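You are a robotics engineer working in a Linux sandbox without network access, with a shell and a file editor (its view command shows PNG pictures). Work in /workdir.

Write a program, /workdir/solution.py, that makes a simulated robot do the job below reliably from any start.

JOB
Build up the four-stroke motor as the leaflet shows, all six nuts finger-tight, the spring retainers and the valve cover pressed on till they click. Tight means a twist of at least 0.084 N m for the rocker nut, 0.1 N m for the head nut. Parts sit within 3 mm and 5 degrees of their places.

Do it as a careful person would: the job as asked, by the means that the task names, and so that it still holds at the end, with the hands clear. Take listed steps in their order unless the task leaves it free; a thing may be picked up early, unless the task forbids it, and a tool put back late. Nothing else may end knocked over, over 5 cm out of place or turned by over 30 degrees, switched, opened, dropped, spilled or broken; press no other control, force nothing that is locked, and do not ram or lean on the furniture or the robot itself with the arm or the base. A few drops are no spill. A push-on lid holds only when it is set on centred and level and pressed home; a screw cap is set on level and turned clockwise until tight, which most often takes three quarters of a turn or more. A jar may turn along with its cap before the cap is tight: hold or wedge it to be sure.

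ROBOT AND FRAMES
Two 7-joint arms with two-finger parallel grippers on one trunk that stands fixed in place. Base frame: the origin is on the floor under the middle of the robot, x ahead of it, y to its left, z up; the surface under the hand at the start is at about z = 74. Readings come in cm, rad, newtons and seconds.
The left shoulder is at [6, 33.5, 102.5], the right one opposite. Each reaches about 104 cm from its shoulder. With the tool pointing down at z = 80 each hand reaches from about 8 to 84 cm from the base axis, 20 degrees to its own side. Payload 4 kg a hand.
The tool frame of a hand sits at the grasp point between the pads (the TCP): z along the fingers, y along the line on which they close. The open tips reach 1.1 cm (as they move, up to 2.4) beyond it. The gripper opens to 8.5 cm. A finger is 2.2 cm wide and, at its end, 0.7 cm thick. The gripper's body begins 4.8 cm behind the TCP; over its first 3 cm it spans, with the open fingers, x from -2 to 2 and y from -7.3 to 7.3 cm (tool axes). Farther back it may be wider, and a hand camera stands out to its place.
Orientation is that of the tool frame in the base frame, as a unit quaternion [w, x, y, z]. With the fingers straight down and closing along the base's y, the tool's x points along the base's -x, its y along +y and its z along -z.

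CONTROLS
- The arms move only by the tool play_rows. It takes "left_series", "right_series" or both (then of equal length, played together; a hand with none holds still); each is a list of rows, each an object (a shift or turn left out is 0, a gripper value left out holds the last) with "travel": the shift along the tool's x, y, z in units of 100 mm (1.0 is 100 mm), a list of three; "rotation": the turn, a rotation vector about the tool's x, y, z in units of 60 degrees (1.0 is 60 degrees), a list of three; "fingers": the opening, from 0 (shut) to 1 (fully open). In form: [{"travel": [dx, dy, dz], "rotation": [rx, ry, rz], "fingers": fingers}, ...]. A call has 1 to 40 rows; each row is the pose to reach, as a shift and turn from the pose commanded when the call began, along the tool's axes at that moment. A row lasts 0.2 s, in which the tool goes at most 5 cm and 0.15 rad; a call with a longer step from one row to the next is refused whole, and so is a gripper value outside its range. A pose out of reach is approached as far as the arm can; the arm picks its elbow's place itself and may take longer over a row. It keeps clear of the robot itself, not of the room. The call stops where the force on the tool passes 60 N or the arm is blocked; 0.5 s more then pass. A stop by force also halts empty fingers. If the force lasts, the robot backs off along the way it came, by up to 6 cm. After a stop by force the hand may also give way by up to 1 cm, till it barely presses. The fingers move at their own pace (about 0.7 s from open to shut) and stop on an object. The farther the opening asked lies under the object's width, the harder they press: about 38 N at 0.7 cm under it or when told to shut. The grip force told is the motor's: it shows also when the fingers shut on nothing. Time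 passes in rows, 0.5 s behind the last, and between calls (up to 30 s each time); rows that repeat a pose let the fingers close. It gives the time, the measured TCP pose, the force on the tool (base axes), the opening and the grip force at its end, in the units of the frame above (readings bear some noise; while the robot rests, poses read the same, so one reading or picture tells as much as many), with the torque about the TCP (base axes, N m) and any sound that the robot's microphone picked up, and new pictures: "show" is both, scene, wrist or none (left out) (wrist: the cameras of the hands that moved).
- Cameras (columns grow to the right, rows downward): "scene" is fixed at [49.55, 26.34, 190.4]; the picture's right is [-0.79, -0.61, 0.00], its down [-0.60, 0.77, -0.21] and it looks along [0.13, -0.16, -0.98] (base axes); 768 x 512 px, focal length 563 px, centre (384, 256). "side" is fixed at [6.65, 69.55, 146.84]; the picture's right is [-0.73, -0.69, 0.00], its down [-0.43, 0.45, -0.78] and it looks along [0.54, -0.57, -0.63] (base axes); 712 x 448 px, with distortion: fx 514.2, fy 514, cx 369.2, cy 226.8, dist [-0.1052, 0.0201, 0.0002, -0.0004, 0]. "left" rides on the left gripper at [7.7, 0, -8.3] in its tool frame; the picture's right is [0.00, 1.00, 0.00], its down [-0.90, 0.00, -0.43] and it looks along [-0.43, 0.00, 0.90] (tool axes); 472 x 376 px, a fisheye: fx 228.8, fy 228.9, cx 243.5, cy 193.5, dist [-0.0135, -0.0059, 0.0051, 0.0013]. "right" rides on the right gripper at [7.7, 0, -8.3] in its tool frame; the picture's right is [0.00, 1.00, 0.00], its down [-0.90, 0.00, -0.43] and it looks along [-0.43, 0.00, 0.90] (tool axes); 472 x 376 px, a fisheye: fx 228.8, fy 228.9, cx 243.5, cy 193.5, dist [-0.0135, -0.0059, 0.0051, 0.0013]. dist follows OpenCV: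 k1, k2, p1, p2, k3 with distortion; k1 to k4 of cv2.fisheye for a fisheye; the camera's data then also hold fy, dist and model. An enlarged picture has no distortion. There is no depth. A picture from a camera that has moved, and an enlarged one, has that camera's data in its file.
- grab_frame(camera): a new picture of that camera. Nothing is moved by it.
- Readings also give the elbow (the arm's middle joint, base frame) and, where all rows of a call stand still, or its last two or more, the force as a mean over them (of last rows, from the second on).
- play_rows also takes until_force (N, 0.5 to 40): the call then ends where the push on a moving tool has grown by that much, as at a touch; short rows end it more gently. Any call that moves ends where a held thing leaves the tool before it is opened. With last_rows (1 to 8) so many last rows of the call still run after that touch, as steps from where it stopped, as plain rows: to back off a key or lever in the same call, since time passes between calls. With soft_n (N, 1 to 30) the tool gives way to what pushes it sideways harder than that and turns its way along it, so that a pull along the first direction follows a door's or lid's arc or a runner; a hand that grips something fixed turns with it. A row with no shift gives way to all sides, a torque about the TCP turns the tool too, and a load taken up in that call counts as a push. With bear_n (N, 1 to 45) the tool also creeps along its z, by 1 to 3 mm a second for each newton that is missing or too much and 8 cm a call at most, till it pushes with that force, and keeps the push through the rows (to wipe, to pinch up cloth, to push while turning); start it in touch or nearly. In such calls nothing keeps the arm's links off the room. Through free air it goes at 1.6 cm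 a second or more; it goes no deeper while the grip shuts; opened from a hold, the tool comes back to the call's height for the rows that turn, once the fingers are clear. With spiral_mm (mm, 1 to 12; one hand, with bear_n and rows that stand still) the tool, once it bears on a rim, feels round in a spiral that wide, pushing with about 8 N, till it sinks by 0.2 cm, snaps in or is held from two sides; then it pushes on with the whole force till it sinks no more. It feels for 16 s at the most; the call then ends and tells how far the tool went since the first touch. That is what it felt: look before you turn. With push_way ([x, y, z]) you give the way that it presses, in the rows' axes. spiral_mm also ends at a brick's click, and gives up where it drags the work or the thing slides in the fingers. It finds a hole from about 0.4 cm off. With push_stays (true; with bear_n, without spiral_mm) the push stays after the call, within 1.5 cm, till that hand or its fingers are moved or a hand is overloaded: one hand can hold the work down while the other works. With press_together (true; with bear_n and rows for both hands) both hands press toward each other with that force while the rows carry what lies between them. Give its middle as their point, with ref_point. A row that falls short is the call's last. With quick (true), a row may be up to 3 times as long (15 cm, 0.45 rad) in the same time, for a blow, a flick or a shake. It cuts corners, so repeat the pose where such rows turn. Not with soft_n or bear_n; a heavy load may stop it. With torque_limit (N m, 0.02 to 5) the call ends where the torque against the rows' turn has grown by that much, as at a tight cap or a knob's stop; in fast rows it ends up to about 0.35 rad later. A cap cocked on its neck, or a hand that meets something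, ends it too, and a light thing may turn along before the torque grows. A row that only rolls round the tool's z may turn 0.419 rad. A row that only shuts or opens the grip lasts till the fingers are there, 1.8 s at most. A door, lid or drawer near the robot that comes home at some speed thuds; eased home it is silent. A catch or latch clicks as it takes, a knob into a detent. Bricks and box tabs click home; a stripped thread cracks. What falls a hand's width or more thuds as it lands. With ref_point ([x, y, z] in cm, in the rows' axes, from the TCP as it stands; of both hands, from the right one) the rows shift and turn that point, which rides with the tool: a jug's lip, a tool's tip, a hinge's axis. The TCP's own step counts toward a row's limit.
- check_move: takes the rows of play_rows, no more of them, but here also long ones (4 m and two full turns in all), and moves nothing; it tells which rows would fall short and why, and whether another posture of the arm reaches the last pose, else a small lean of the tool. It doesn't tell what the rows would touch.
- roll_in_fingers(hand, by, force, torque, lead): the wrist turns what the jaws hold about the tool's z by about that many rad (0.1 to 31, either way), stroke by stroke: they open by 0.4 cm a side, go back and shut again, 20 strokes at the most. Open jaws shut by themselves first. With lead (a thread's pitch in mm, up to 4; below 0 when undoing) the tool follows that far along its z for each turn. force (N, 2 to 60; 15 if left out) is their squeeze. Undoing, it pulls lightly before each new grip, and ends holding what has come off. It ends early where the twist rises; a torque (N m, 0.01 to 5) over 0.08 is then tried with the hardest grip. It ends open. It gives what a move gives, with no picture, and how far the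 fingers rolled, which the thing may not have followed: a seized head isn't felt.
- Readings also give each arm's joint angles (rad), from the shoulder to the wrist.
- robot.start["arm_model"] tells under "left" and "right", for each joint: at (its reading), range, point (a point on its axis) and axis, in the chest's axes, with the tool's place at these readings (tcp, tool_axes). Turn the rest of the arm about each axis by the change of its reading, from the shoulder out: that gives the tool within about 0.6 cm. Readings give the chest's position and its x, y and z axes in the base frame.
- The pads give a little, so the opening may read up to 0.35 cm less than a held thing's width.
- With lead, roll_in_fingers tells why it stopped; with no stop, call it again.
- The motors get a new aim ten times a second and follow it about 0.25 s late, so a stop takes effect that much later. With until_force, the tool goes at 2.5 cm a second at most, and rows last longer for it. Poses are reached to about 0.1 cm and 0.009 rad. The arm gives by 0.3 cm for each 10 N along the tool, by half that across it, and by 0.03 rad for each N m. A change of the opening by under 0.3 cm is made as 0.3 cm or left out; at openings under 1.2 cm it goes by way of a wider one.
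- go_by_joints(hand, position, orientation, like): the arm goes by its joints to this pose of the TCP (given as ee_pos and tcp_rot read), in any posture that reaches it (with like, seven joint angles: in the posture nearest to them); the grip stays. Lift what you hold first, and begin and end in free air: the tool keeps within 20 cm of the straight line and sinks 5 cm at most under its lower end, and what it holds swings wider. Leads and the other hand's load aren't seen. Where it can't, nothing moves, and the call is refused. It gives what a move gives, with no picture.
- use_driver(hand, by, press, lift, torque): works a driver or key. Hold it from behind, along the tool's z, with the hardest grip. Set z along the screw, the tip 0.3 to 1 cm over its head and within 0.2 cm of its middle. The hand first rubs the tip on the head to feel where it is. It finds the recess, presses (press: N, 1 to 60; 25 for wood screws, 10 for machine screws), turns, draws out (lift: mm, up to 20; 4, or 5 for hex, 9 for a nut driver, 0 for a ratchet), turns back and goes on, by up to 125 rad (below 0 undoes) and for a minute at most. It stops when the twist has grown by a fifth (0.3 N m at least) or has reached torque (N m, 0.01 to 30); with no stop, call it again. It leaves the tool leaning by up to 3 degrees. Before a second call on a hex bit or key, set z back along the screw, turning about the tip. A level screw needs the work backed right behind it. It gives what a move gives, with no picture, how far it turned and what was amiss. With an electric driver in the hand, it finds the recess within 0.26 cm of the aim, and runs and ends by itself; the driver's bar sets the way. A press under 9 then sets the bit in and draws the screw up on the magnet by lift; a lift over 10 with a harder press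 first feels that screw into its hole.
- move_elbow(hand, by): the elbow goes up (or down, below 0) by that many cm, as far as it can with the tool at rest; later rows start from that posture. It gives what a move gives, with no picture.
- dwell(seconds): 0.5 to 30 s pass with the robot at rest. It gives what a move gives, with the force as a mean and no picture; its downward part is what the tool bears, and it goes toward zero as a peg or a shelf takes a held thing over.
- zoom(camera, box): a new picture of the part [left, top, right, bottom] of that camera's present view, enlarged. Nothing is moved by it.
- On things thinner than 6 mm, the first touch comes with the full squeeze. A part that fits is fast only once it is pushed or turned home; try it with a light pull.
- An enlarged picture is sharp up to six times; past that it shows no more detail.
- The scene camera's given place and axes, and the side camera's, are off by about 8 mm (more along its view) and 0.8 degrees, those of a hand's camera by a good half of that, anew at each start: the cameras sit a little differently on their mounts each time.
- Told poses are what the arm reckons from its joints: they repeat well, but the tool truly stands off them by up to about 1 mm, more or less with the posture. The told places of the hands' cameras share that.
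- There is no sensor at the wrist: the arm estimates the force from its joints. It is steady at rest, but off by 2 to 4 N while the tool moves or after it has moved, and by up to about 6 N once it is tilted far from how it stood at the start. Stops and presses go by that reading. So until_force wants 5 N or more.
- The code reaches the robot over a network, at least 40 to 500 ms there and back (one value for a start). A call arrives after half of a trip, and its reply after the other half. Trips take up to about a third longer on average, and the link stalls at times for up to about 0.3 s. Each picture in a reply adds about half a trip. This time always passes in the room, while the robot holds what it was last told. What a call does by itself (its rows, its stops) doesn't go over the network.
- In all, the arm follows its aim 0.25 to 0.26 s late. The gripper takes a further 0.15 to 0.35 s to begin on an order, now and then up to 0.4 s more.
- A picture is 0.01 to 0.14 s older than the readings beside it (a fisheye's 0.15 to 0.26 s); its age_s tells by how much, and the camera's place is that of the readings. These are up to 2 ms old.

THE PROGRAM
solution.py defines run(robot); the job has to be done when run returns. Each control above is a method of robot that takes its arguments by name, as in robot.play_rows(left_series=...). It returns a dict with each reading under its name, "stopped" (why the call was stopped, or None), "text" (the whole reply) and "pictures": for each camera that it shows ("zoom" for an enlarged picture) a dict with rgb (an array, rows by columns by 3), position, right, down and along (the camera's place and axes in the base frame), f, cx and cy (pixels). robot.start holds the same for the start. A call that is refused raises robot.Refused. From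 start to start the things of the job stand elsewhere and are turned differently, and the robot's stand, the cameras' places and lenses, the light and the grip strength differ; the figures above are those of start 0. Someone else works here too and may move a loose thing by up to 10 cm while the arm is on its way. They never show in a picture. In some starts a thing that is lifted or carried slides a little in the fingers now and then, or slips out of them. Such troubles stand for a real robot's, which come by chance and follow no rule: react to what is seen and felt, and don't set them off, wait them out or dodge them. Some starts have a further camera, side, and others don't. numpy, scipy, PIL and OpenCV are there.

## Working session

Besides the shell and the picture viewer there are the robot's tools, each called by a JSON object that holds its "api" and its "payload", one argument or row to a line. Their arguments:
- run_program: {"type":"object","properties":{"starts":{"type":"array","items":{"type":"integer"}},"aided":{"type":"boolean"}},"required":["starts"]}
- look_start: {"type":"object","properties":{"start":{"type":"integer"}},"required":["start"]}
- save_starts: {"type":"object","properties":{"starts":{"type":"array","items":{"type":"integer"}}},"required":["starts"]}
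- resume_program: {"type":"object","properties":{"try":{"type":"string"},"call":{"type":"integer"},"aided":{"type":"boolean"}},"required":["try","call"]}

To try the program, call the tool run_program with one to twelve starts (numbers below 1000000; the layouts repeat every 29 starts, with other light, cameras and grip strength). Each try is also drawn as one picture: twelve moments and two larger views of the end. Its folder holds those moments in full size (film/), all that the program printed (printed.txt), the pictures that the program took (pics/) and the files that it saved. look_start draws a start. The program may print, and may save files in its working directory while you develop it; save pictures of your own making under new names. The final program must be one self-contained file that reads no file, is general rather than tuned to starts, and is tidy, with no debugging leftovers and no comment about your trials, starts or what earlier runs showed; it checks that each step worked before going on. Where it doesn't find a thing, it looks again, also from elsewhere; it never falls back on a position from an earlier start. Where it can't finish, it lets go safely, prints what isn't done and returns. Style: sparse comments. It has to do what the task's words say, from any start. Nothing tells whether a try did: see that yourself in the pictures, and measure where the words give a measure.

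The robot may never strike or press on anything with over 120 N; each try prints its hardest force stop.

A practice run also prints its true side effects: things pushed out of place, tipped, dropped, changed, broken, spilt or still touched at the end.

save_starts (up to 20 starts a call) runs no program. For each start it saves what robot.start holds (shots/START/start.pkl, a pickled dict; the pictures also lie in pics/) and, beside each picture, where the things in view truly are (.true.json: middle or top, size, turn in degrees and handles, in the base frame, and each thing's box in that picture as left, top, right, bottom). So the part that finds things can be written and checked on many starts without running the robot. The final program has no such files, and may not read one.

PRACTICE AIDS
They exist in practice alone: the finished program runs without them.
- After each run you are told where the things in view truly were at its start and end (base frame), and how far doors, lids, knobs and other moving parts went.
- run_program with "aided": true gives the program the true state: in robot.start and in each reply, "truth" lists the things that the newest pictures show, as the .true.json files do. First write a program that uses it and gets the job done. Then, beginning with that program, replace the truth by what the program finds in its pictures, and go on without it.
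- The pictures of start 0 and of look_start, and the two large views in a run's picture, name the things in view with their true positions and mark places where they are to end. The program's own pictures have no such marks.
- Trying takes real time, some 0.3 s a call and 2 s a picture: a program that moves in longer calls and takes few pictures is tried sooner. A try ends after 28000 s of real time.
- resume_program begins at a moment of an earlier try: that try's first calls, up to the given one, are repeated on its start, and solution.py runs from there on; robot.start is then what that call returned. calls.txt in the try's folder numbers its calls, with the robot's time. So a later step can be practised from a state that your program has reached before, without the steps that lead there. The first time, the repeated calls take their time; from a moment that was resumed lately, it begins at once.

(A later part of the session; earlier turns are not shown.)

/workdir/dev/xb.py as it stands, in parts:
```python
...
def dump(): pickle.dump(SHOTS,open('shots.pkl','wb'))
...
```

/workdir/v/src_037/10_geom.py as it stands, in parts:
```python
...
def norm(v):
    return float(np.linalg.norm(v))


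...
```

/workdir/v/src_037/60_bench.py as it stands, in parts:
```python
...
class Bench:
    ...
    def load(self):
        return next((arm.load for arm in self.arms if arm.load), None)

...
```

View /workdir/v/a.png

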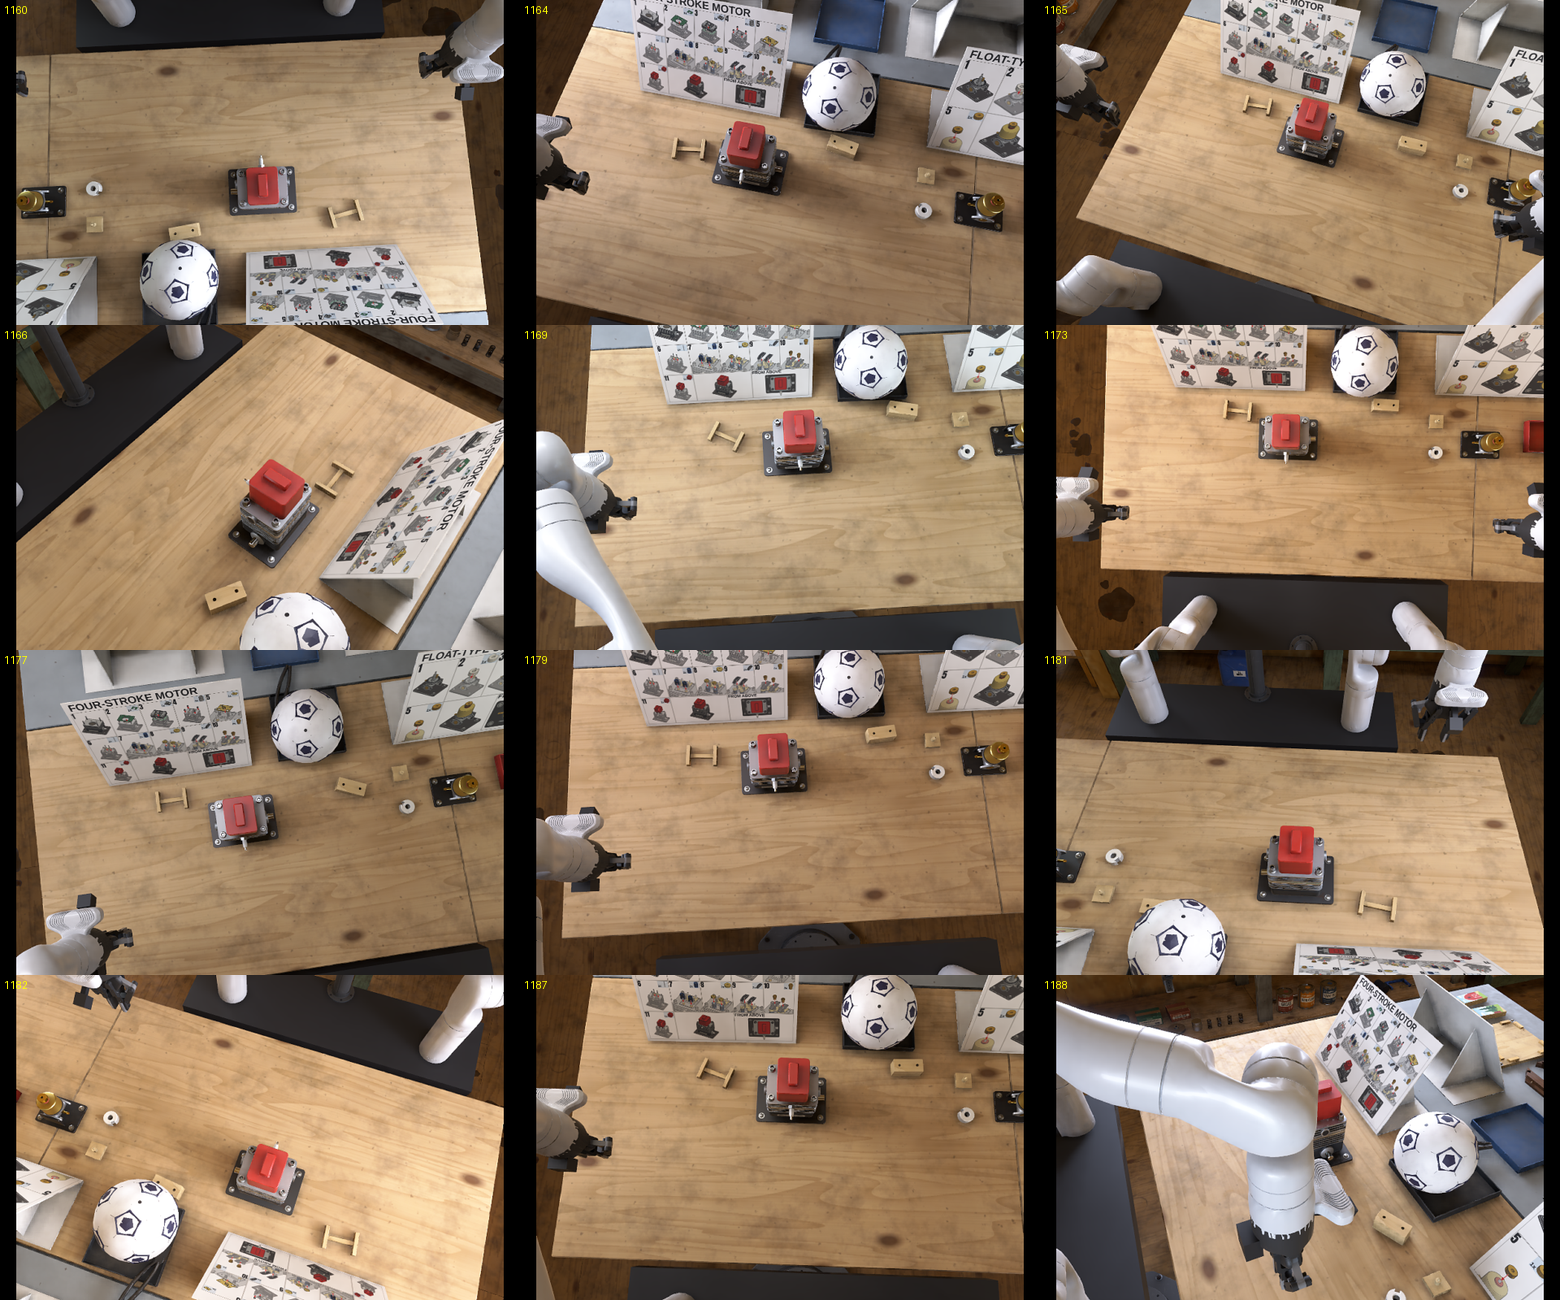

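View /workdir/runs/037_start1188/film.png

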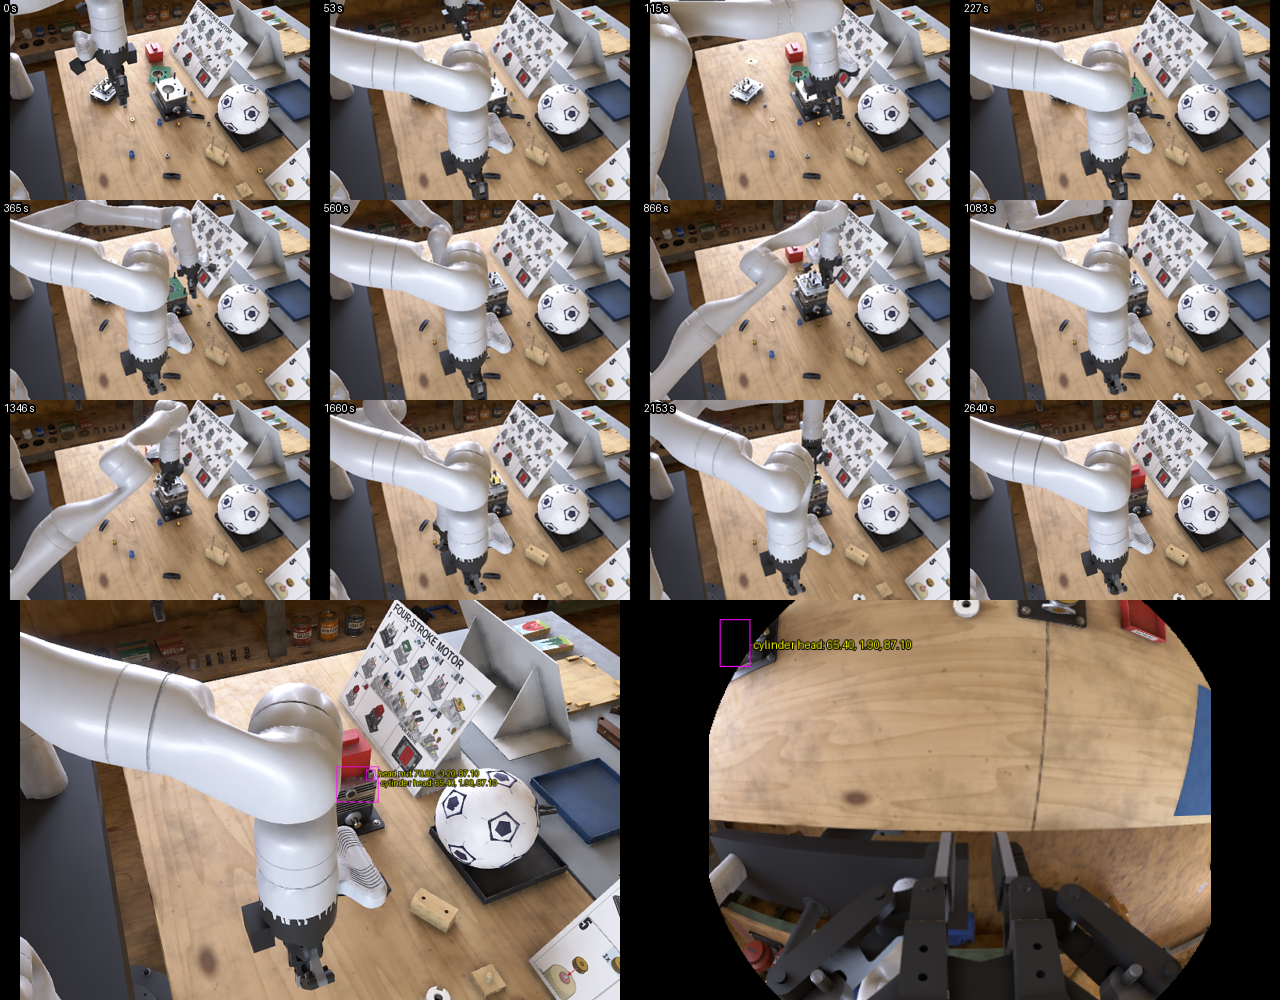

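View /workdir/runs/037_start1173/film.png

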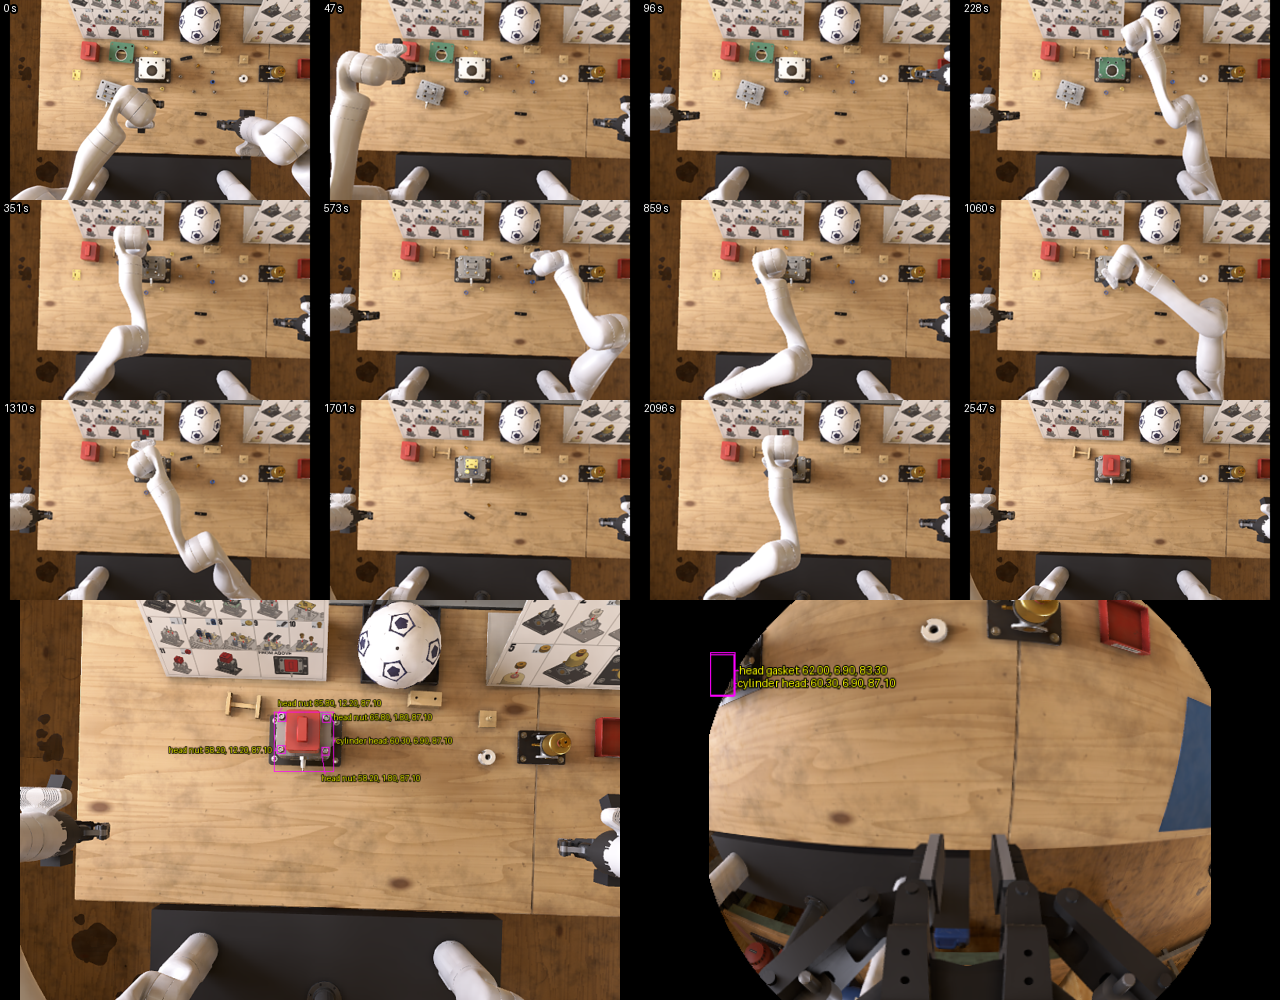

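```bash
cd /workdir && for d in runs/037_start*; do echo -n "$d: "; awk '{print $4}' $d/calls.txt | sort | uniq -c | awk '{printf "%s=%s ",$2,$1}'; echo; done; grep -n "print(" solution.py; grep -n "^def \|^class \|^    def " solution.py | tail -90; sed -n '/^def run(robot)/,$p' solution.py
```

```text
runs/037_start1160: dwell=139 go_by_joints=2 play_rows=614 roll_in_fingers=18 zoom=191 
runs/037_start1164: dwell=160 go_by_joints=2 play_rows=658 roll_in_fingers=17 zoom=183 
runs/037_start1165: dwell=146 go_by_joints=2 play_rows=612 roll_in_fingers=18 zoom=185 
runs/037_start1166: dwell=137 go_by_joints=2 play_rows=604 roll_in_fingers=15 zoom=166 
runs/037_start1169: dwell=147 go_by_joints=2 play_rows=719 roll_in_fingers=18 zoom=174 
runs/037_start1173: dwell=201 go_by_joints=2 play_rows=713 roll_in_fingers=19 zoom=298 
runs/037_start1177: dwell=131 go_by_joints=2 play_rows=587 roll_in_fingers=13 zoom=166 
runs/037_start1179: dwell=122 go_by_joints=2 play_rows=581 roll_in_fingers=16 zoom=162 
runs/037_start1181: dwell=128 go_by_joints=2 play_rows=629 roll_in_fingers=16 zoom=170 
runs/037_start1182: dwell=133 go_by_joints=2 play_rows=565 roll_in_fingers=16 zoom=164 
runs/037_start1187: dwell=131 go_by_joints=2 play_rows=581 roll_in_fingers=14 zoom=167 
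runs/037_start1188: dwell=176 go_by_joints=2 play_rows=711 roll_in_fingers=17 zoom=207 
2187:        print(f"Stopped: {trouble}. Not done: {', '.join(step.kind.name for step, _ in left)}.")
2189:        print("The hands could not be brought clear.")
1082:    def feel(self, pose, stride, force=6):
1096:    def bear(self, force, rows=1, **options):
1100:    def roll_left(self):
1104:    def twist(self, path, torque):
1110:    def unwind(self):
1116:    def unfold(self, pose):
1122:    def pixel(self, points):
1130:    def zoom(self, points):
1139:    def look(self, centre, radius):
1143:    def overview(self, x, y, half):
1149:    def calibrate(self):
1167:def clutter_map(views, parts):
1194:class Terrain:
1197:    def __init__(self, clutter, parts, misses):
1212:    def cells(self, points):
1216:    def height(self, points, layer=0):
1219:    def depth(self, points, layer):
1228:    def room(self, tools, width):
1240:    def in_the_open(self, shape, pose):
1258:class Plan:
1274:def slant(pose):
1278:def is_upright(pose):
1282:def alike(pose, period):
1289:def holds(kind, grip, start, goal):
1309:def strain(arm, tools, rise, best_roll=0.0):
1317:def tolerated(pose, grip):
1325:def cheapest(terrain, arm, tools, costs, width, target, limit):
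1341:def choose(arms, terrain, kind, starts, goals, step=None, rough=False):
1377:def vantage(arms, terrain, part):
1389:def rakes(arms, terrain, part):
1395:    def ease(spot):
1436:class Load:
1444:    def pose(self):
1448:class Bench:
1451:    def __init__(self, robot):
1457:    def load(self):
1460:    def all_of(self, kind, mounted=False):
1463:    def terrain(self, without=None, adding=()):
1466:    def screens(self, view, part):
1475:    def wake(self):
1487:    def travel(self, arm, goal, width=None):
1496:    def way(self, arm, goal, width):
1532:    def retire(self, arm):
1543:    def untangle(arm):
1554:    def photograph(self, stations, dx=0, dy=0):
1562:    def missing(self):
1565:    def take_stock(self, views):
1580:    def survey(self):
1593:    def is_in_holder(self, part):
1596:    def find_again(self, part):
1605:    def match(self, view, part, guesses, radius, slack=ON_TABLE, **options):
1612:    def inspect(self, part):
1634:    def locate(self, arm, part):
1659:    def gauge(self):
1681:    def stand_off(part, tool, opening):
1687:    def descend(self, arm, above, tool):
1697:    def take(self, part, plan):
1723:    def let_go(self, pose, gap=None):
1733:    def put_down(self, goal, fall=0.0):
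1742:    def rake(self, part, stroke):
1755:    def free_hands(self):
1770:    def withdraw(self):
1784:class Step:
1803:    def rise(self):
1825:class Job(Bench):
1826:    def carrier(self, step):
1833:    def has_clicked(self):
1837:    def is_late(self):
1840:    def seat(self, step, place, yaw=0.0):
1845:    def onward(self, terrain, starts, step, place):
1854:    def aside(self, terrain, part, like=None):
1859:    def plan(self, part, step, place):
1871:    def shift(self, part, plan):
1878:    def raked(self, part, plan):
1894:    def make_room(self, part):
1905:    def clear_around_block(self):
1930:    def fetch(self, step, place):
1958:    def sight(self, arm, step, place):
1975:    def insert(self, step, place, yaw):
2014:    def press(self, step, arm, part):
2029:    def start_nut(self, step):
2041:    def tighten(self, step, arm, axis, sunk):
2078:    def fasten(self, step, arm, part, axis, sunk):
2084:    def check(self, arm, part, least=PLAUSIBLE):
2102:    def put_on(self, step, place):
2125:    def revisit(self, step, place, part):
2143:    def mount(self, step, place):
2151:    def recover(self, step, place, attempt):
2166:    def persist(self, step, place):
2179:def run(robot):
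def run(robot):
    job, left = Job(robot), [(step, place) for step in STEPS for place in step.places]
    try:
        job.wake()
        while left:
            job.persist(*left[0])
            left.pop(0)
    except Exception as trouble:
        print(f"Stopped: {trouble}. Not done: {', '.join(step.kind.name for step, _ in left)}.")
    if not job.withdraw():
        print("The hands could not be brought clear.")
```

```bash
cd /workdir && sed -n 1550,1782p solution.py
```

```text
        arm.unfold(arm.home)

    # ------------------------------------------------------------ looking

    def photograph(self, stations, dx=0, dy=0):
        views = []
        for side, y, x, tilt, middle in stations:
            arm = next(arm for arm in self.arms if arm.side == side)
            self.travel(arm, Pose((x + dx, y + dy, 106), downward(np.pi, tilt)), 8.5)
            views.append(arm.overview(middle, y + dy, 21))
        return views

    def missing(self):
        return [kind for kind in LARGE + SMALL + (ROD,) if sum(part.kind is kind for part in self.parts) < kind.count]

    def take_stock(self, views):
        """Adds the best candidates for all that is missing. Once the work has begun, each must bear a close look."""
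        untouched = self.clutter is None
        for group in ([BLOCK], [HEAD], [GASKET], [COVER], [PLATE], [HOLDER, PEG_STAND], [ROD], SMALL):
            offers = [part for kind in group if kind in self.missing() for part in candidates(views, kind, self.parts, untouched)]
            refuted = len(self.doubts)
            for part in sorted(offers, key=lambda part: -part.quality):
                doubted = sum(other.kind is part.kind and norm((other.centre - part.centre)[:2]) < 1.5 for other in self.doubts)
                if part.quality < 0.25 + 0.2 * doubted or len(self.doubts) > refuted + 2:
                    continue
                if part.kind in self.missing() and not any(overlap(part, other) for other in self.parts):
                    self.parts.append(part)
                    if not untouched and part.kind.grips and not self.is_in_holder(part):
                        self.inspect(part)

    def survey(self):
        """Looks over the whole table, from other places than before; tells whether there were any left."""
        if not self.sidesteps:
            return False
        views = self.photograph(STATIONS, *self.sidesteps.pop(0))
        self.parts = [part for part in self.parts if part.mounted or part.quality > SURE or part.kind is BLOCK]
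        far = [view for view in views if view.pose.p[0] > 60]
        self.parts += [] if self.all_of(BALL) else find_ball(far)
        self.parts += [] if self.all_of(LEAFLET) else find_leaflets(far)
        self.take_stock(views)
        self.clutter = clutter_map(views, self.parts)
        return True

    def is_in_holder(self, part):
        return part.kind is ROD and is_upright(part.pose) and not part.mounted and bool(self.all_of(HOLDER))

    def find_again(self, part):
        """Looks for a part that may have moved: first where it was, then from the nearest stations."""
        if self.is_in_holder(part):
            self.parts = [other for other in self.parts if other.kind is not HOLDER and not self.is_in_holder(other)]
        elif self.inspect(part):
            return
        nearest = sorted(STATIONS, key=lambda station: norm(vec(station[4], station[1]) - part.centre[:2]))[:4]
        self.take_stock(self.photograph([station for station in STATIONS if station in nearest]))

    def match(self, view, part, guesses, radius, slack=ON_TABLE, **options):
        """The quality and the pose of the best of the guesses, once they are slid about and drawn onto the picture."""
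        shape, screens = part.kind.shape, self.screens(view, part)
        ranked = search(view, shape, guesses, radius, np.clip(0.02 * max(shape.radius, radius), 0.04, 0.1), screens)
        seen = [Part(part.kind, fit([(view, shape, screens)], pose, slack, reach=0.2, **options)) for _, pose in ranked[:3]]
        return max(((rating(view, one, screens), one.pose) for one in seen), key=lambda item: item[0], default=(0, part.pose))

    def inspect(self, part):
        """Looks from close above at a part that may have rolled or turned over, and forgets it if it isn't there."""
        kind, (arm, tool) = part.kind, vantage(self.arms, self.terrain(), part)
        if tool:
            self.travel(arm, tool, 8.5)
            spot, grain = vec(*part.centre[:2], part.ground), max(0.07, 0.025 * kind.shape.radius)
            is_strict = kind in SMALL and len(self.sidesteps) > len(SIDESTEPS) - 2
            for radius, least in ((np.clip(1.2 * kind.shape.radius, 4, 6.5), PLAUSIBLE), (1.5, SURE if is_strict else LIKELY)):
                view = arm.look(part.centre, kind.shape.radius + radius)
                found = [self.match(view, part, kind.guesses(spot, attitude, grain), radius) for attitude in kind.attitudes]
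                quality, pose = max(found, key=lambda item: item[0] + 0.05 * is_upright(item[1]))
                if quality < least:
                    break
                part.pose, part.quality, part.inspected = pose, quality, True
                spot[:2] = part.centre[:2]
            else:
                if all(other is part or norm(other.centre - part.centre) > 0.5 for other in self.all_of(kind)):
                    return True
        self.parts.remove(part)
        self.doubts.append(part)
        return False

    def locate(self, arm, part):
        """Takes a close look at a resting part; tells whether it may still be about where and how it was last seen."""
        shape, backed = part.kind.shape, False
        if self.is_in_holder(part):
            holder = self.all_of(HOLDER)[0]
            within = holder.pose.inv() @ part.pose
            backed = self.locate(arm, holder)
            part.pose = holder.pose @ within
            prior = flat(*part.pose.p, part.pose.yaw)
            guesses = [prior.turned(turn(vec(a, b, 0))) for a, b in itertools.product(np.linspace(-0.06, 0.06, 5), repeat=2)]
            options = dict(radius=0.2, slack=vec(0.08, 0.08, 0.02, 0.05, 0.05, 0), pivot=vec(0, 0, 0), prior=prior)
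        else:
            spread = 0 if not part.kind.period and is_upright(part.pose) else min(0.5, 0.9 / shape.radius)
            guesses = [part.pose.turned(about_z(yaw), part.centre) for yaw in np.unique(np.linspace(-spread, spread, 9))]
            options = dict(radius=1.2)
        view = arm.look(part.centre, shape.radius + 1.2)
        if in_sight(view, part, self.screens(view, part)) < 0.25:
            return True
        quality, pose = self.match(view, part, guesses, **options)
        # A part that has fallen over still gives a fair match.
        is_there = quality > (SURE if part.kind.fallen and not part.inspected else PLAUSIBLE)
        if is_there:
            part.pose, part.quality = pose, quality
        return backed or is_there

    def gauge(self):
        """Measures how the load sits in the fingers."""
        load, arm = self.load, self.load.arm
        shape, expected = load.part.kind.shape, load.pose
        view = arm.look(expected(shape.centre), shape.radius + 0.6)
        sights, pivot = [(view, shape, [view.hand])], vec(*load.grip.centre)
        slack = vec(0.08, 0.03, 0.12, 0.015, 0.06, 0.015)
        swings = np.linspace(-1, 1, 7) * min(0.3, 0.6 / shape.radius)
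        guesses = [expected.turned(turn(angle * arm.pose.R[:, 1]), expected(pivot)).raised(-drop)
                   for angle in swings for drop in (-0.3, 0, 0.3, 0.6)]
        guesses.sort(key=lambda pose: -agreement(view, shape, pose, [view.hand])[0])
        fits = [fit(sights, pose, slack, arm.pose.R, 0.25, pivot) for pose in [expected] + guesses[:3]]
        scores = [agreement(view, shape, pose, [view.hand])[0] for pose in fits]
        drifts = [np.linalg.norm(pose(shape.corners) - expected(shape.corners), axis=1).max() for pose in fits]
        best = int(np.argmax(vec(0.04, 0, 0, 0) + scores - 0.1 * vec(*drifts)))
        if scores[best] > 0.2:
            load.hold = fits[best].inv() @ arm.pose
        return scores[best]

    # ------------------------------------------------------------ taking and putting down

    @staticmethod
    def stand_off(part, tool, opening):
        """The tool's pose over a part, from which it is looked at and taken."""
        way = UP - tool.R[:, 1] * tool.R[2, 1]
        clear = max(2.5, part.top + 1.2 - tool(finger_shape(round(opening, 1)).corners)[:, 2].min())
        return tool.moved(way * clear / way[2])

    def descend(self, arm, above, tool):
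        """Lowers the empty hand with care; tells whether it got down."""
        way = unit(tool.p - above.p)
        near = tool.moved(-way * min(2.0, 0.7 * norm(above.p - tool.p)))
        arm.follow([arm.within_reach(pose) for pose in between(arm.aim, above) + between(above, near, 0.6)])
        blocked = arm.feel(tool, 0.3, 8) and (tool.p - arm.pose.p) @ way > 0.3
        if blocked:
            arm.move(arm.within_reach(above))
        return not blocked

    def take(self, part, plan):
        """Goes to the part, looks, and lifts it if the plan still fits; tells whether it is held."""
        arm, grip, part.pose = plan.arm, plan.grip, plan.start
        self.travel(arm, self.stand_off(part, part.pose @ plan.grasp, plan.opening), plan.opening)
        if not self.locate(arm, part):
            self.find_again(part)
            return False
        tool = part.pose @ plan.grasp
        moved = norm(tool.p - (plan.start @ plan.grasp).p)
        if moved > 0.8 or moved > 0.15 and not self.terrain(part).room(stack([tool]), plan.opening)[0]:
            return False
        above, is_flat = self.stand_off(part, tool, plan.opening), part.top < TABLE + 0.3
        if self.descend(arm, above, tool.raised(-0.15 * is_flat)):
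            arm.fingers(grip.asked)
            if grip.least < arm.width < grip.width + (0.7 if plan.is_rough else 0.3):
                self.parts.remove(part)
                self.stands += [Part(GASKET_STAND, part.pose)] if part.kind is GASKET and not self.stands else []
                arm.load = Load(part, arm, grip, plan.hold @ Pose(tool.inv()(arm.pose.p) * (1, 0, 1)))
                arm.follow([arm.within_reach(pose) for pose in between(arm.aim, arm.aim.raised(4.0 if part.kind is ROD else 1.5), 0.6)])
                return True
            arm.fingers(plan.opening)
            arm.move(arm.within_reach(above))
        self.misses.append(tool)
        self.find_again(part)
        return False

    def let_go(self, pose, gap=None):
        """Opens the fingers and draws them off the part, which stays at the pose."""
        load, arm = self.load, self.load.arm
        load.part.pose, load.part.inspected, arm.load = pose, False, None
        self.parts.append(load.part)
        opening = max(arm.width, load.grip.width) + (gap or load.grip.gap)
        arm.fingers(opening)
        arm.follow([arm.within_reach(pose) for pose in between(arm.aim, self.stand_off(load.part, arm.aim, opening), 0.6)])
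        arm.settle()

    def put_down(self, goal, fall=0.0):
        load, arm = self.load, self.load.arm
        rim = max(0, self.terrain().depth(goal(load.part.kind.shape.corners), 0))
        self.travel(arm, (goal @ load.hold).raised(fall + rim + 2.0))
        self.gauge()
        arm.move((goal @ load.hold).raised(fall + rim + 0.9))
        arm.feel((goal @ load.hold).raised(fall - 0.1), 0.15)
        self.let_go(goal)

    def rake(self, part, stroke):
        arm, before = stroke.arm, part.centre
        self.travel(arm, self.stand_off(part, stroke.tool, 0), 0)
        if self.locate(arm, part):
            if norm(part.centre - before) > 0.6:
                return
            tool = stroke.tool.moved(part.centre - before)
            if self.descend(arm, self.stand_off(part, tool, 0), tool):
                arm.feel(tool.moved(stroke.shift), 0.3, 12)
                part.pose = part.pose.moved((arm.pose.p - tool.p) * (1, 1, 0))
                arm.move(arm.within_reach(arm.aim.raised(3.0)), stride=1.0)
        self.find_again(part)

    def free_hands(self):
        """Puts a load back where it was, and draws the fingers off whatever they were at."""
        for arm in self.arms:
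            arm.settle()
            arm.unwind()
            if arm.load and arm.jams > 1:
                self.untangle(arm)
            if arm.load:
                self.put_down(arm.load.part.pose)
            elif not arm.is_at(arm.home, 2):
                arm.fingers(min(8.5, arm.width + 0.6))
                with suppress(Trouble):
                    arm.move(arm.within_reach(arm.aim.raised(3.0)), stride=0.6)
                arm.settle()

    def withdraw(self):
        """Tells whether both hands got home, empty."""
        for _ in range(3):
            with suppress(Exception):
                self.free_hands()
                for arm in self.arms:
                    self.retire(arm)
                return True
        return False


# ---------------------------------------------------------------- the job
```

```bash
cd /workdir && sed -n 1825,2178p solution.py; cat runs/037_start1173/pics/966_zoom.json
```

```text
class Job(Bench):
    def carrier(self, step):
        for part in self.parts:
            if part.kind is step.carrier:
                return part
        raise Trouble(f"the {step.carrier.name} is nowhere to be seen")

    @property
    def has_clicked(self):
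        return any(arm.clicked for arm in self.arms)

    @property
    def is_late(self):
        return any(arm.time > PATIENCE for arm in self.arms)

    def seat(self, step, place, yaw=0.0):
        return self.carrier(step).pose @ flat(*place, step.seat, yaw)

    # ------------------------------------------------------------ fetching

    def onward(self, terrain, starts, step, place):
        """A plan that brings a part to its seat or, if it doesn't stand upright, a quarter turn nearer to that."""
        kind = step.kind
        if is_upright(starts[0]) or kind is ROD:
            seats = alike(self.seat(step, place, -step.drag).raised(step.rest), SIXTH / 6 if step.pitch else kind.period)
            return choose(self.arms, terrain, kind, starts, seats, step)
        attitude = kind.halfway if starts[0].R[2, 2] < -0.7 else UPRIGHT
        return choose(self.arms, terrain, kind, starts, terrain.in_the_open(kind.shape, Pose(TABLE * UP) @ kind.resting(attitude)))

    def aside(self, terrain, part, like=None):
        """A plan that only moves the part into the open, turned about like the given pose."""
        goals = [goal for goal in terrain.in_the_open(part.kind.shape, part.pose) if not like or norm(rotvec(goal.R @ like.R.T)) < 0.6]
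        return choose(self.arms, terrain, part.kind, alike(part.pose, part.kind.period), goals, rough=True)

    def plan(self, part, step, place):
        """The part's next move, or None, and the cost of getting it to its seat."""
        terrain = self.terrain(part)
        plan = self.onward(terrain, alike(part.pose, part.kind.period), step, place)
        cost = plan.cost if plan else np.inf
        if cost > 4 and part.kind is not GASKET and not self.is_in_holder(part) and (not plan or not part.shifted):
            later = self.onward(terrain, terrain.in_the_open(part.kind.shape, part.pose), step, place)
            first = later and later.cost + 2.5 < cost and self.aside(terrain, part, None if is_upright(part.pose) else later.start)
            if first and first.risk + later.cost + 2.5 < cost:
                plan, cost = first, first.risk + later.cost + 2.5
        return plan, cost + 20 * max(0, SURE - part.quality)

    def shift(self, part, plan):
        if self.take(part, plan):
            part.shifted = plan.is_rough
            self.put_down(plan.goal, plan.fall)
            if plan.fall or not plan.is_rough and not is_upright(plan.goal):
                self.find_again(part)

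    def raked(self, part, plan):
        """Sweeps the part toward the open if no grasp reaches it, or if it lies low and that makes for a far better one."""
        if part.kind not in SMALL or plan and (plan.risk <= 4 or part.top > TABLE + 1.55):
            return False
        terrain, best, least = self.terrain(part), None, plan.risk - 1.5 if plan else np.inf
        for stroke in itertools.islice(rakes(self.arms, terrain, part), 6):
            then = self.aside(terrain, replace(part, pose=stroke.goal))
            risk = then.risk if then else 99
            if risk < least:
                best, least = stroke, risk - 1.5
            if least < 0:
                break
        if best:
            self.rake(part, best)
        return bool(best)

    def make_room(self, part):
        """Gets the part's nearest neighbour out of the way; if there is none, things may not be what they seem."""
        near = [other for other in self.parts if other.kind in SMALL + (PLATE, COVER, HEAD) and not other.mounted and other is not part]
        for other in sorted(near, key=lambda other: norm(other.centre - part.centre)):
            plan = norm(other.centre - part.centre) < 18 and not other.shifted and self.aside(self.terrain(other), other)
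            if plan:
                return self.shift(other, plan)
        part.quality = 0
        if not self.survey():
            raise Trouble(f"there is no way to take the {part.kind.name}")

    def clear_around_block(self):
        """Moves into the open what would be hard to take once the motor has grown."""
        block = self.all_of(BLOCK)[0]
        grown = [Part(HEAD, block.pose.raised(BLOCK_TOP + 0.2)), Part(COVER, block.pose.raised(DECK))]

        def cleared(part):
            later = self.aside(self.terrain(part, adding=grown), part)
            if later and later.risk <= 1.5:
                return False
            now = self.aside(self.terrain(part), part)
            if self.raked(part, now):
                return True
            if now and (not later or now.risk < later.risk - 1):
                self.shift(part, now)
                return True
            return False

        for _ in range(5):
            if any(kind.grips for kind in self.missing()):
                self.survey()
            near = [part for part in self.parts if part.kind in SMALL + (PLATE,) and norm((part.centre - block.centre)[:2]) < 20]
            near.sort(key=lambda part: -norm(part.centre - block.centre))
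            if not sum(cleared(part) for part in near if part in self.parts and not part.shifted):
                break

    def fetch(self, step, place):
        """Ends with a part in the fingers in a hold that fits the seat; gives the plan that it follows."""
        sighted = None
        for _ in range(14):
            if self.is_late:
                break
            while not self.all_of(step.kind):
                if not self.survey():
                    raise Trouble(f"the {step.kind.name} is nowhere to be seen")
            options = [(*self.plan(part, step, place), part) for part in self.all_of(step.kind)]
            plan, _, part = min(options, key=lambda option: option[1])
            if self.raked(part, plan):
                continue
            if not plan:
                self.make_room(part)
            elif not plan.is_final:
                self.shift(part, plan)
            else:
                if step.kind.shape.radius > 6.5 and sighted is not plan.arm:
                    sighted = plan.arm
                    self.travel(sighted, (plan.goal @ plan.hold).raised(step.rise), 8.5)
                    self.sight(sighted, step, place)
                if self.take(part, plan):
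                    return plan
        raise Trouble(f"the {step.kind.name} could not be fetched")

    # ------------------------------------------------------------ fitting

    def sight(self, arm, step, place):
        """Measures the carrier from where the arm is, around the seat."""
        carrier, large = self.carrier(step), step.kind.shape.radius > 6.5
        spot = vec(*place, step.entry - (3.0 if large else 0.6))
        view = arm.look(carrier.pose(spot), 9.0 if large else 2.5 if step.marks is STUD_ENDS else 4.5)
        screens = [screen for screen in self.screens(view, carrier) if screen[0] is not BLOCK.shape]
        slack = vec(0.15, 0.15, 0, 0, 0, 0 if step.marks is STUD_ENDS else 0.01)
        guesses = [carrier.pose] + [pose for _, pose in search(view, step.marks, [carrier.pose], 0.35, 0.04, screens, spot)]
        fits = [fit([(view, step.marks, screens)], pose, slack, reach=0.15, pivot=spot) for pose in guesses]
        quality, pose = max(((agreement(view, step.marks, pose, screens)[0], pose) for pose in fits), key=lambda item: item[0])
        if quality > PLAUSIBLE:
            shift = pose @ carrier.pose.inv()
            for part in self.parts:
                if part.mounted or part is carrier:
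                    part.pose = shift @ part.pose
        return quality

    def insert(self, step, place, yaw):
        """Lowers the load onto its seat, or as far as it goes without force."""
        load, arm = self.load, self.load.arm
        entry = step.entry - step.seat

        def tool(height):
            seat = self.seat(step, place, yaw).raised(height)
            return arm.within_reach(seat @ load.hold, seat.p)

        def height():
            return load.pose.p[2] - self.seat(step, place).p[2]

        def sink():
            if height() < step.rest + 1.0 or not arm.feel(arm.aim.raised(step.rest + 0.6 - height()), 0.3):
                arm.feel(arm.aim.raised(step.rest - 0.15 - height()), 0.12)
            return height() < step.rest + 0.13

        for attempt, (ahead, across) in enumerate(NUDGES):
            self.travel(arm, tool(entry + HOVER))
            if step.kind.shape.radius < 6.5:
                self.sight(arm, step, place)
            self.gauge()
            arm.follow(between(arm.aim, tool(entry + 0.9)) + between(tool(entry + 0.9), tool(entry + 0.55), 0.12))
            drift = (arm.aim.p - arm.pose.p) * (1, 1, 0) + ahead * np.cross(UP, arm.aim.R[:, 1]) + across * arm.aim.R[:, 1]
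            arm.move(tool(entry + 0.25).moved(drift), stride=0.1)
            is_down = not arm.feel(arm.aim.raised(max(-0.85, step.rest - entry - 0.4)), 0.12) and sink() or height() < step.rest + 0.13
            if not is_down and (height() < entry - 0.5 or step.kind is HEAD or attempt > 3 and step.kind is not ROD):
                arm.bear(8, spiral_mm=3)
                is_down = sink()
            # The cover stands hardly higher on its rim than in it: only the click tells.
            if step.kind is COVER and height() < step.rest + 0.5 and attempt < 4:
                if not self.has_clicked:
                    arm.bear(step.push + 7, spiral_mm=3)
                is_down = self.has_clicked
            if is_down:
                return
            arm.move(arm.aim.raised(entry + HOVER - height()), stride=0.5)
        raise Trouble(f"the {step.kind.name} does not go on")

    def press(self, step, arm, part):
        """Pushes the part down with the fingertips, one on either side of its middle, till it clicks."""
        width, height = step.astride
        R = arm.aim.R
        tips = vec(np.clip(-15 * R[2, 0], -0.65, 0.65), 0, tip_depth(width))
        tool = Pose(part.pose(vec(0, 0, height + step.rest + 0.3)) - R @ tips, R)
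        arm.fingers(width)
        arm.follow(between(arm.aim, tool.raised(1.0)) + between(tool.raised(1.0), tool, 0.25))
        for force in (step.push, step.push + 7, step.push + 14):
            if not self.has_clicked:
                arm.bear(force, 12)
        arm.move(arm.within_reach(arm.aim.raised(3.0)), stride=1.0)
        arm.settle()
        return self.has_clicked

    def start_nut(self, step):
        """Turns the held nut as far as the wrist goes; gives how far it went down, or None if it can still be lifted off."""
        arm, axis, sunk = self.load.arm, self.load.pose.p, 0.0
        lead = step.pitch / (2 * np.pi)
        arm.move(arm.aim.raised(-0.08))
        for _ in range(3):
            angles = np.arange(0.125, min(arm.roll_left(), 5), 0.125)
            if len(angles) > 3:
                path = [arm.within_reach(arm.aim.turned(about_z(-a), axis).raised(-lead * a), axis + UP) for a in angles]
                sunk += lead * arm.twist(path, 0.2)
        return sunk if arm.feel(arm.aim.raised(1.0), 0.12) and arm.stopped else None

    def tighten(self, step, arm, axis, sunk):
        """Runs the nut down its stud, stroke by stroke; tells whether it ends tight. Axis: the middle of its seat."""
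        grip, lead = step.kind.grips[0], step.pitch / (2 * np.pi)

        def roll(pose, by, sink):
            n = int(abs(by) / 0.4) + 1
            return [pose @ flat(0, 0, sink * by * i / n, by * i / n) for i in range(n + 1)]

        def wind_back(sixths):
            tips = axis + (max(0, step.rest - sunk) + grip.floor + 0.05) * UP
            upright = arm.within_reach(Pose(tips + tip_depth(grip.width) * UP, downward(arm.aim.yaw + np.pi)), tips + 0.4 * UP)
            arm.fingers(grip.width + 0.7)
            arm.follow(between(arm.aim, upright, 0.5)[:-1] + roll(upright, -SIXTH * sixths, 0))

        arm.fingers(grip.width + 0.7)
        arm.settle()
        askew = False
        for _ in range(20):
            wind_back(int((5.25 - arm.roll_left()) / SIXTH) - 0.5 * askew)
            arm.fingers(grip.width - 0.2)
            axis = axis + 0.7 * arm.pose.R[:, 1] * ((arm.pose.p - arm.aim.p) @ arm.pose.R[:, 1])
            sunk += lead * arm.twist(roll(arm.aim, arm.roll_left(), lead), 0.15)
            askew = arm.width > grip.width + 0.1
            if (arm.stopped or askew) and sunk > step.rest - 0.1 or sunk > step.rest + 0.25:
                break
        wind_back(round(arm.posture(arm.aim).roll / SIXTH))
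        firm = 0
        for _ in range(12):
            arm.note(arm.robot.roll_in_fingers(hand=arm.side, by=4.0, lead=10 * step.pitch, torque=step.twist))
            rolled = float(re.search(r"fingers rolled: (\S+)", arm.text)[1])
            firm = firm + 1 if "rose to the torque" in (arm.stopped or "") and rolled < 0.5 else 0
            if firm == 2 or "hold nothing" in (arm.stopped or ""):
                break
        arm.move(arm.within_reach(arm.aim.raised(3.0)), stride=0.8)
        arm.settle()
        return firm == 2

    def fasten(self, step, arm, part, axis, sunk):
        if step.pitch and not self.tighten(step, arm, axis, sunk):
            raise Trouble(f"the {part.kind.name} does not get tight")
        if step.push and not self.press(step, arm, part):
            raise Trouble(f"the {part.kind.name} does not click")

    def check(self, arm, part, least=PLAUSIBLE):
        """How high the part is seen over its seat; infinite if it isn't seen there."""
        shape = part.kind.shape
        view = arm.look(part.pose(10 * UP), 4.5) if part.kind is ROD else arm.look(part.centre, shape.radius + 1.5)
        screens = self.screens(view, part)
        yaws = np.arange(4) * SIXTH / 4 if part.kind.period == SIXTH else [0]
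        guesses = [part.pose @ flat(0, 0, z, yaw) for z in (0, 0.3, 0.6) for yaw in yaws]
        fits = [fit([(view, shape, screens)], pose, vec(0.08, 0.08, 0.2, 0.01, 0.01, 0.1), reach=0.25) for pose in guesses]
        quality, pose = max(((agreement(view, shape, pose, screens)[0], pose) for pose in fits), key=lambda item: item[0])
        offset = part.pose.inv() @ pose
        if quality < least or norm(offset.p[:2]) > 0.45:
            return np.inf
        if part.kind in (HEAD, PLATE):
            part.pose = part.pose @ flat(*offset.p[:2], 0, offset.yaw)
        return offset.p[2]

    # ------------------------------------------------------------ seeing a step through

    def put_on(self, step, place):
        plan = self.fetch(step, place)
        part, arm, yaw = self.load.part, plan.arm, (self.carrier(step).pose.inv() @ plan.goal).yaw
        for each in self.arms:
            each.clicked = False
        for _ in range(3):
            self.insert(replace(step, rest=step.rest + plan.fall), place, yaw)
            sunk = self.start_nut(step) if step.pitch else 0.0
            if sunk is not None:
                break
        else:
            raise Trouble(f"the {part.kind.name} does not take the thread")
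        seat, part.mounted = self.seat(step, place, yaw), True
        axis = vec(*self.load.pose.p[:2], seat.p[2])
        if step.pitch:
            part.pose, arm.load = seat, None
            self.parts.append(part)
        else:
            self.let_go(seat, 0.6)
        self.fasten(step, arm, part, axis, sunk)
        if self.check(arm, part) > 0.4:
            raise Trouble(f"the {part.kind.name} is not seen on its seat")

    def revisit(self, step, place, part):
        """Has another look at a part that was left on its seat and fastens it, or starts afresh if it is gone."""
        terrain = self.terrain(part)
        plan = self.onward(terrain, terrain.in_the_open(part.kind.shape, part.pose), step, place)
        if not plan:
            raise Trouble(f"there is no way to the {part.kind.name}")
        opening = plan.grip.width + 0.6
        self.travel(plan.arm, self.stand_off(part, plan.goal @ plan.hold, opening).raised(step.rest), opening)
        if step.kind.shape.radius < 6.5:
            self.sight(plan.arm, step, place)
        height = self.check(plan.arm, part)
        if height < step.rest + 0.4 and (step.kind is not COVER or self.has_clicked):
            return self.fasten(step, plan.arm, part, part.pose.p, step.rest - np.clip(height, 0, step.rest))
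        part.pose, part.mounted = part.pose.raised(step.rest), False
        if not self.locate(plan.arm, part):
            self.find_again(part)
        self.put_on(step, place)

    def mount(self, step, place):
        for part in self.all_of(step.kind, mounted=True):
            if norm(part.pose.p - self.seat(step, place).p) < 1:
                return self.revisit(step, place, part)
        if step.kind is HEAD:
            self.clear_around_block()
        self.put_on(step, place)

    def recover(self, step, place, attempt):
        """Frees the hands after a mishap, and looks for what has gone astray: it may have fallen onto its seat."""
        self.free_hands()
        arm = next((arm for arm in self.arms if arm.dropped), None)
        if not self.all_of(BLOCK) or not arm and attempt % 3 == 2:
            self.survey()
        if arm:
            part, arm.dropped = arm.dropped, None
            seated = replace(part, pose=self.seat(step, place, (self.carrier(step).pose.inv() @ part.pose).yaw), mounted=True)
            if part.kind is step.kind and norm((part.pose.p - seated.pose.p)[:2]) < 0.6 and self.check(arm, seated, SURE) < step.rest + 0.4:
                return self.parts.append(seated)
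            part.pose = flat(*part.centre[:2], TABLE) @ part.kind.resting(part.kind.laid_out)
            self.parts.append(part)
            self.find_again(part)

    def persist(self, step, place):
        for attempt in range(8):
            try:
                if attempt:
                    self.recover(step, place, attempt)
                return self.mount(step, place)
            except Exception as trouble:
                reason = str(trouble)
            if self.is_late:
                break
        raise Trouble(reason)


{"position": [74.13, -6.38, 89.78], "right": [0.501, -0.8655, 0.0021], "down": [-0.7816, -0.4514, 0.4306], "along": [-0.3717, -0.2174, -0.9026], "f": 1539.0, "cx": 235.8, "cy": 207.8, "age_s": 0.251}
```

```bash
cd /workdir && python - <<'E'
import glob,json,os,numpy as np
from PIL import Image, ImageDraw
tiles=[]
for d in sorted(glob.glob('runs/037_start*')):
    calls={int(l.split()[0]):(float(l.split()[1]),l.split()[3]) for l in open(d+'/calls.txt')}
    Z=[]
    for f in glob.glob(d+'/pics/*_zoom.json'):
        n=int(os.path.basename(f).split('_')[0]); j=json.load(open(f)); Z.append((n,j,f[:-5]+'.png'))
    Z.sort(key=lambda z:z[0])
    ev=[]
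    for a,b in zip(Z,Z[1:]):
        same=np.linalg.norm(np.array(a[1]['position'])-b[1]['position'])<0.05
        if same and b[0]-a[0]<=2 and b[1]['f']>1.2*a[1]['f'] and a[1]['position'][2]<98:
            ev.append((a,b))
    over=[z for z in Z if z[1]['position'][2]>108 and calls[z[0]][0]>130]
    print(d[-4:],'close re-looks at',[int(calls[a[0]][0]) for a,b in ev],'| later overviews',len(over))
    for a,b in ev:
        prev=Z[Z.index(a)-1]
        tiles.append((d[-4:],int(calls[a[0]][0]),prev[2],a[2]))
print(len(tiles))
import pickle;pickle.dump(tiles,open('v/tiles.pkl','wb'))
W,H=190,152
cols=4
M=Image.new('RGB',((2*W+8)*cols,H*((len(tiles)+cols-1)//cols)))
for i,(s,t,p,a) in enumerate(tiles):
    for k,f in enumerate((p,a)):
        im=Image.open(f).convert('RGB').resize((W,H),Image.LANCZOS)
        if k==0: ImageDraw.Draw(im).text((2,2),f'{s} {t}s',fill=(255,255,0))
        M.paste(im,((i%cols)*(2*W+8)+k*W,(i//cols)*H))
M.save('v/b.png');print(M.size)
E
```

```text
Traceback (most recent call last):
  File "<stdin>", line 15, in <module>
KeyError: 1002
```

```bash
cd /workdir && tail -5 runs/037_start1160/calls.txt; ls runs/037_start1160/pics | grep json | sort -n | tail -5;  ls runs/037_start1160/pics | grep json | sort -n | head -12; head -12 runs/037_start1160/calls.txt; grep -c zoom runs/037_start1160/calls.txt; ls runs/037_start1160/pics | grep -c zoom.json
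```

```text
960 2302.7 s play_rows
961 2304.0 s dwell
962 2305.3 s dwell
963 2309.4 s play_rows
964 2310.7 s dwell
999_zoom.json
1002_zoom.json
1005_zoom.json
1012_zoom.json
1026_zoom.json
000_left.json
000_right.json
000_scene.json
000_side.json
008_zoom.json
010_zoom.json
012_zoom.json
019_zoom.json
021_zoom.json
023_zoom.json
028_zoom.json
029_zoom.json
1 3.9 s go_by_joints
2 7.3 s go_by_joints
3 10.9 s play_rows
4 12.2 s dwell
5 13.2 s play_rows
6 13.5 s zoom
7 15.3 s play_rows
8 15.6 s zoom
9 17.4 s play_rows
10 17.7 s zoom
11 20.3 s play_rows
12 23.9 s play_rows
191
191
```

```bash
cd /workdir && python - <<'E'
import glob,json,os,numpy as np
from PIL import Image, ImageDraw
tiles=[]
for d in sorted(glob.glob('runs/037_start*')):
    T=[float(l.split()[1]) for l in open(d+'/calls.txt') if l.split()[3]=='zoom']
    fs=sorted(glob.glob(d+'/pics/*_zoom.json'),key=lambda f:int(os.path.basename(f).split('_')[0]))
    assert len(T)==len(fs)
    Z=[(t,json.load(open(f)),f[:-5]+'.png') for t,f in zip(T,fs)]
    ev=[]
    for i,(a,b) in enumerate(zip(Z,Z[1:])):
        same=np.linalg.norm(np.array(a[1]['position'])-b[1]['position'])<0.05
        if same and b[1]['f']>1.15*a[1]['f'] and a[1]['position'][2]<95 and i>12 and np.linalg.norm(np.array(a[1]['position'])-Z[i-1][1]['position'])>0.05:
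            ev.append(i)
    print(d[-4:],'close re-looks at',[int(Z[i][0]) for i in ev])
    for i in ev:
        tiles.append((d[-4:],int(Z[i][0]),int(Z[i-1][0]),Z[i-1][2],Z[i][2]))
print(len(tiles))
W,H=190,152
cols=4
M=Image.new('RGB',((2*W+8)*cols,H*((len(tiles)+cols-1)//cols)))
for i,(s,t,tp,p,a) in enumerate(tiles):
    for k,f in enumerate((p,a)):
        im=Image.open(f).convert('RGB').resize((W,H),Image.LANCZOS)
        ImageDraw.Draw(im).text((2,2),f'{s} {(tp,t)[k]}s',fill=(255,0,255))
        M.paste(im,((i%cols)*(2*W+8)+k*W,(i//cols)*H))
M.save('v/b.png');print(M.size)
E
```

```text
1160 close re-looks at [282, 637]
1164 close re-looks at [1393, 1417, 1477, 1817]
1165 close re-looks at [986, 1532]
1166 close re-looks at []
1169 close re-looks at []
1173 close re-looks at [229, 555, 808, 1768, 1847]
1177 close re-looks at []
1179 close re-looks at []
1181 close re-looks at [1691]
1182 close re-looks at []
1187 close re-looks at [1362]
1188 close re-looks at [258, 502, 545, 1899, 2244]
20
(1552, 760)
```

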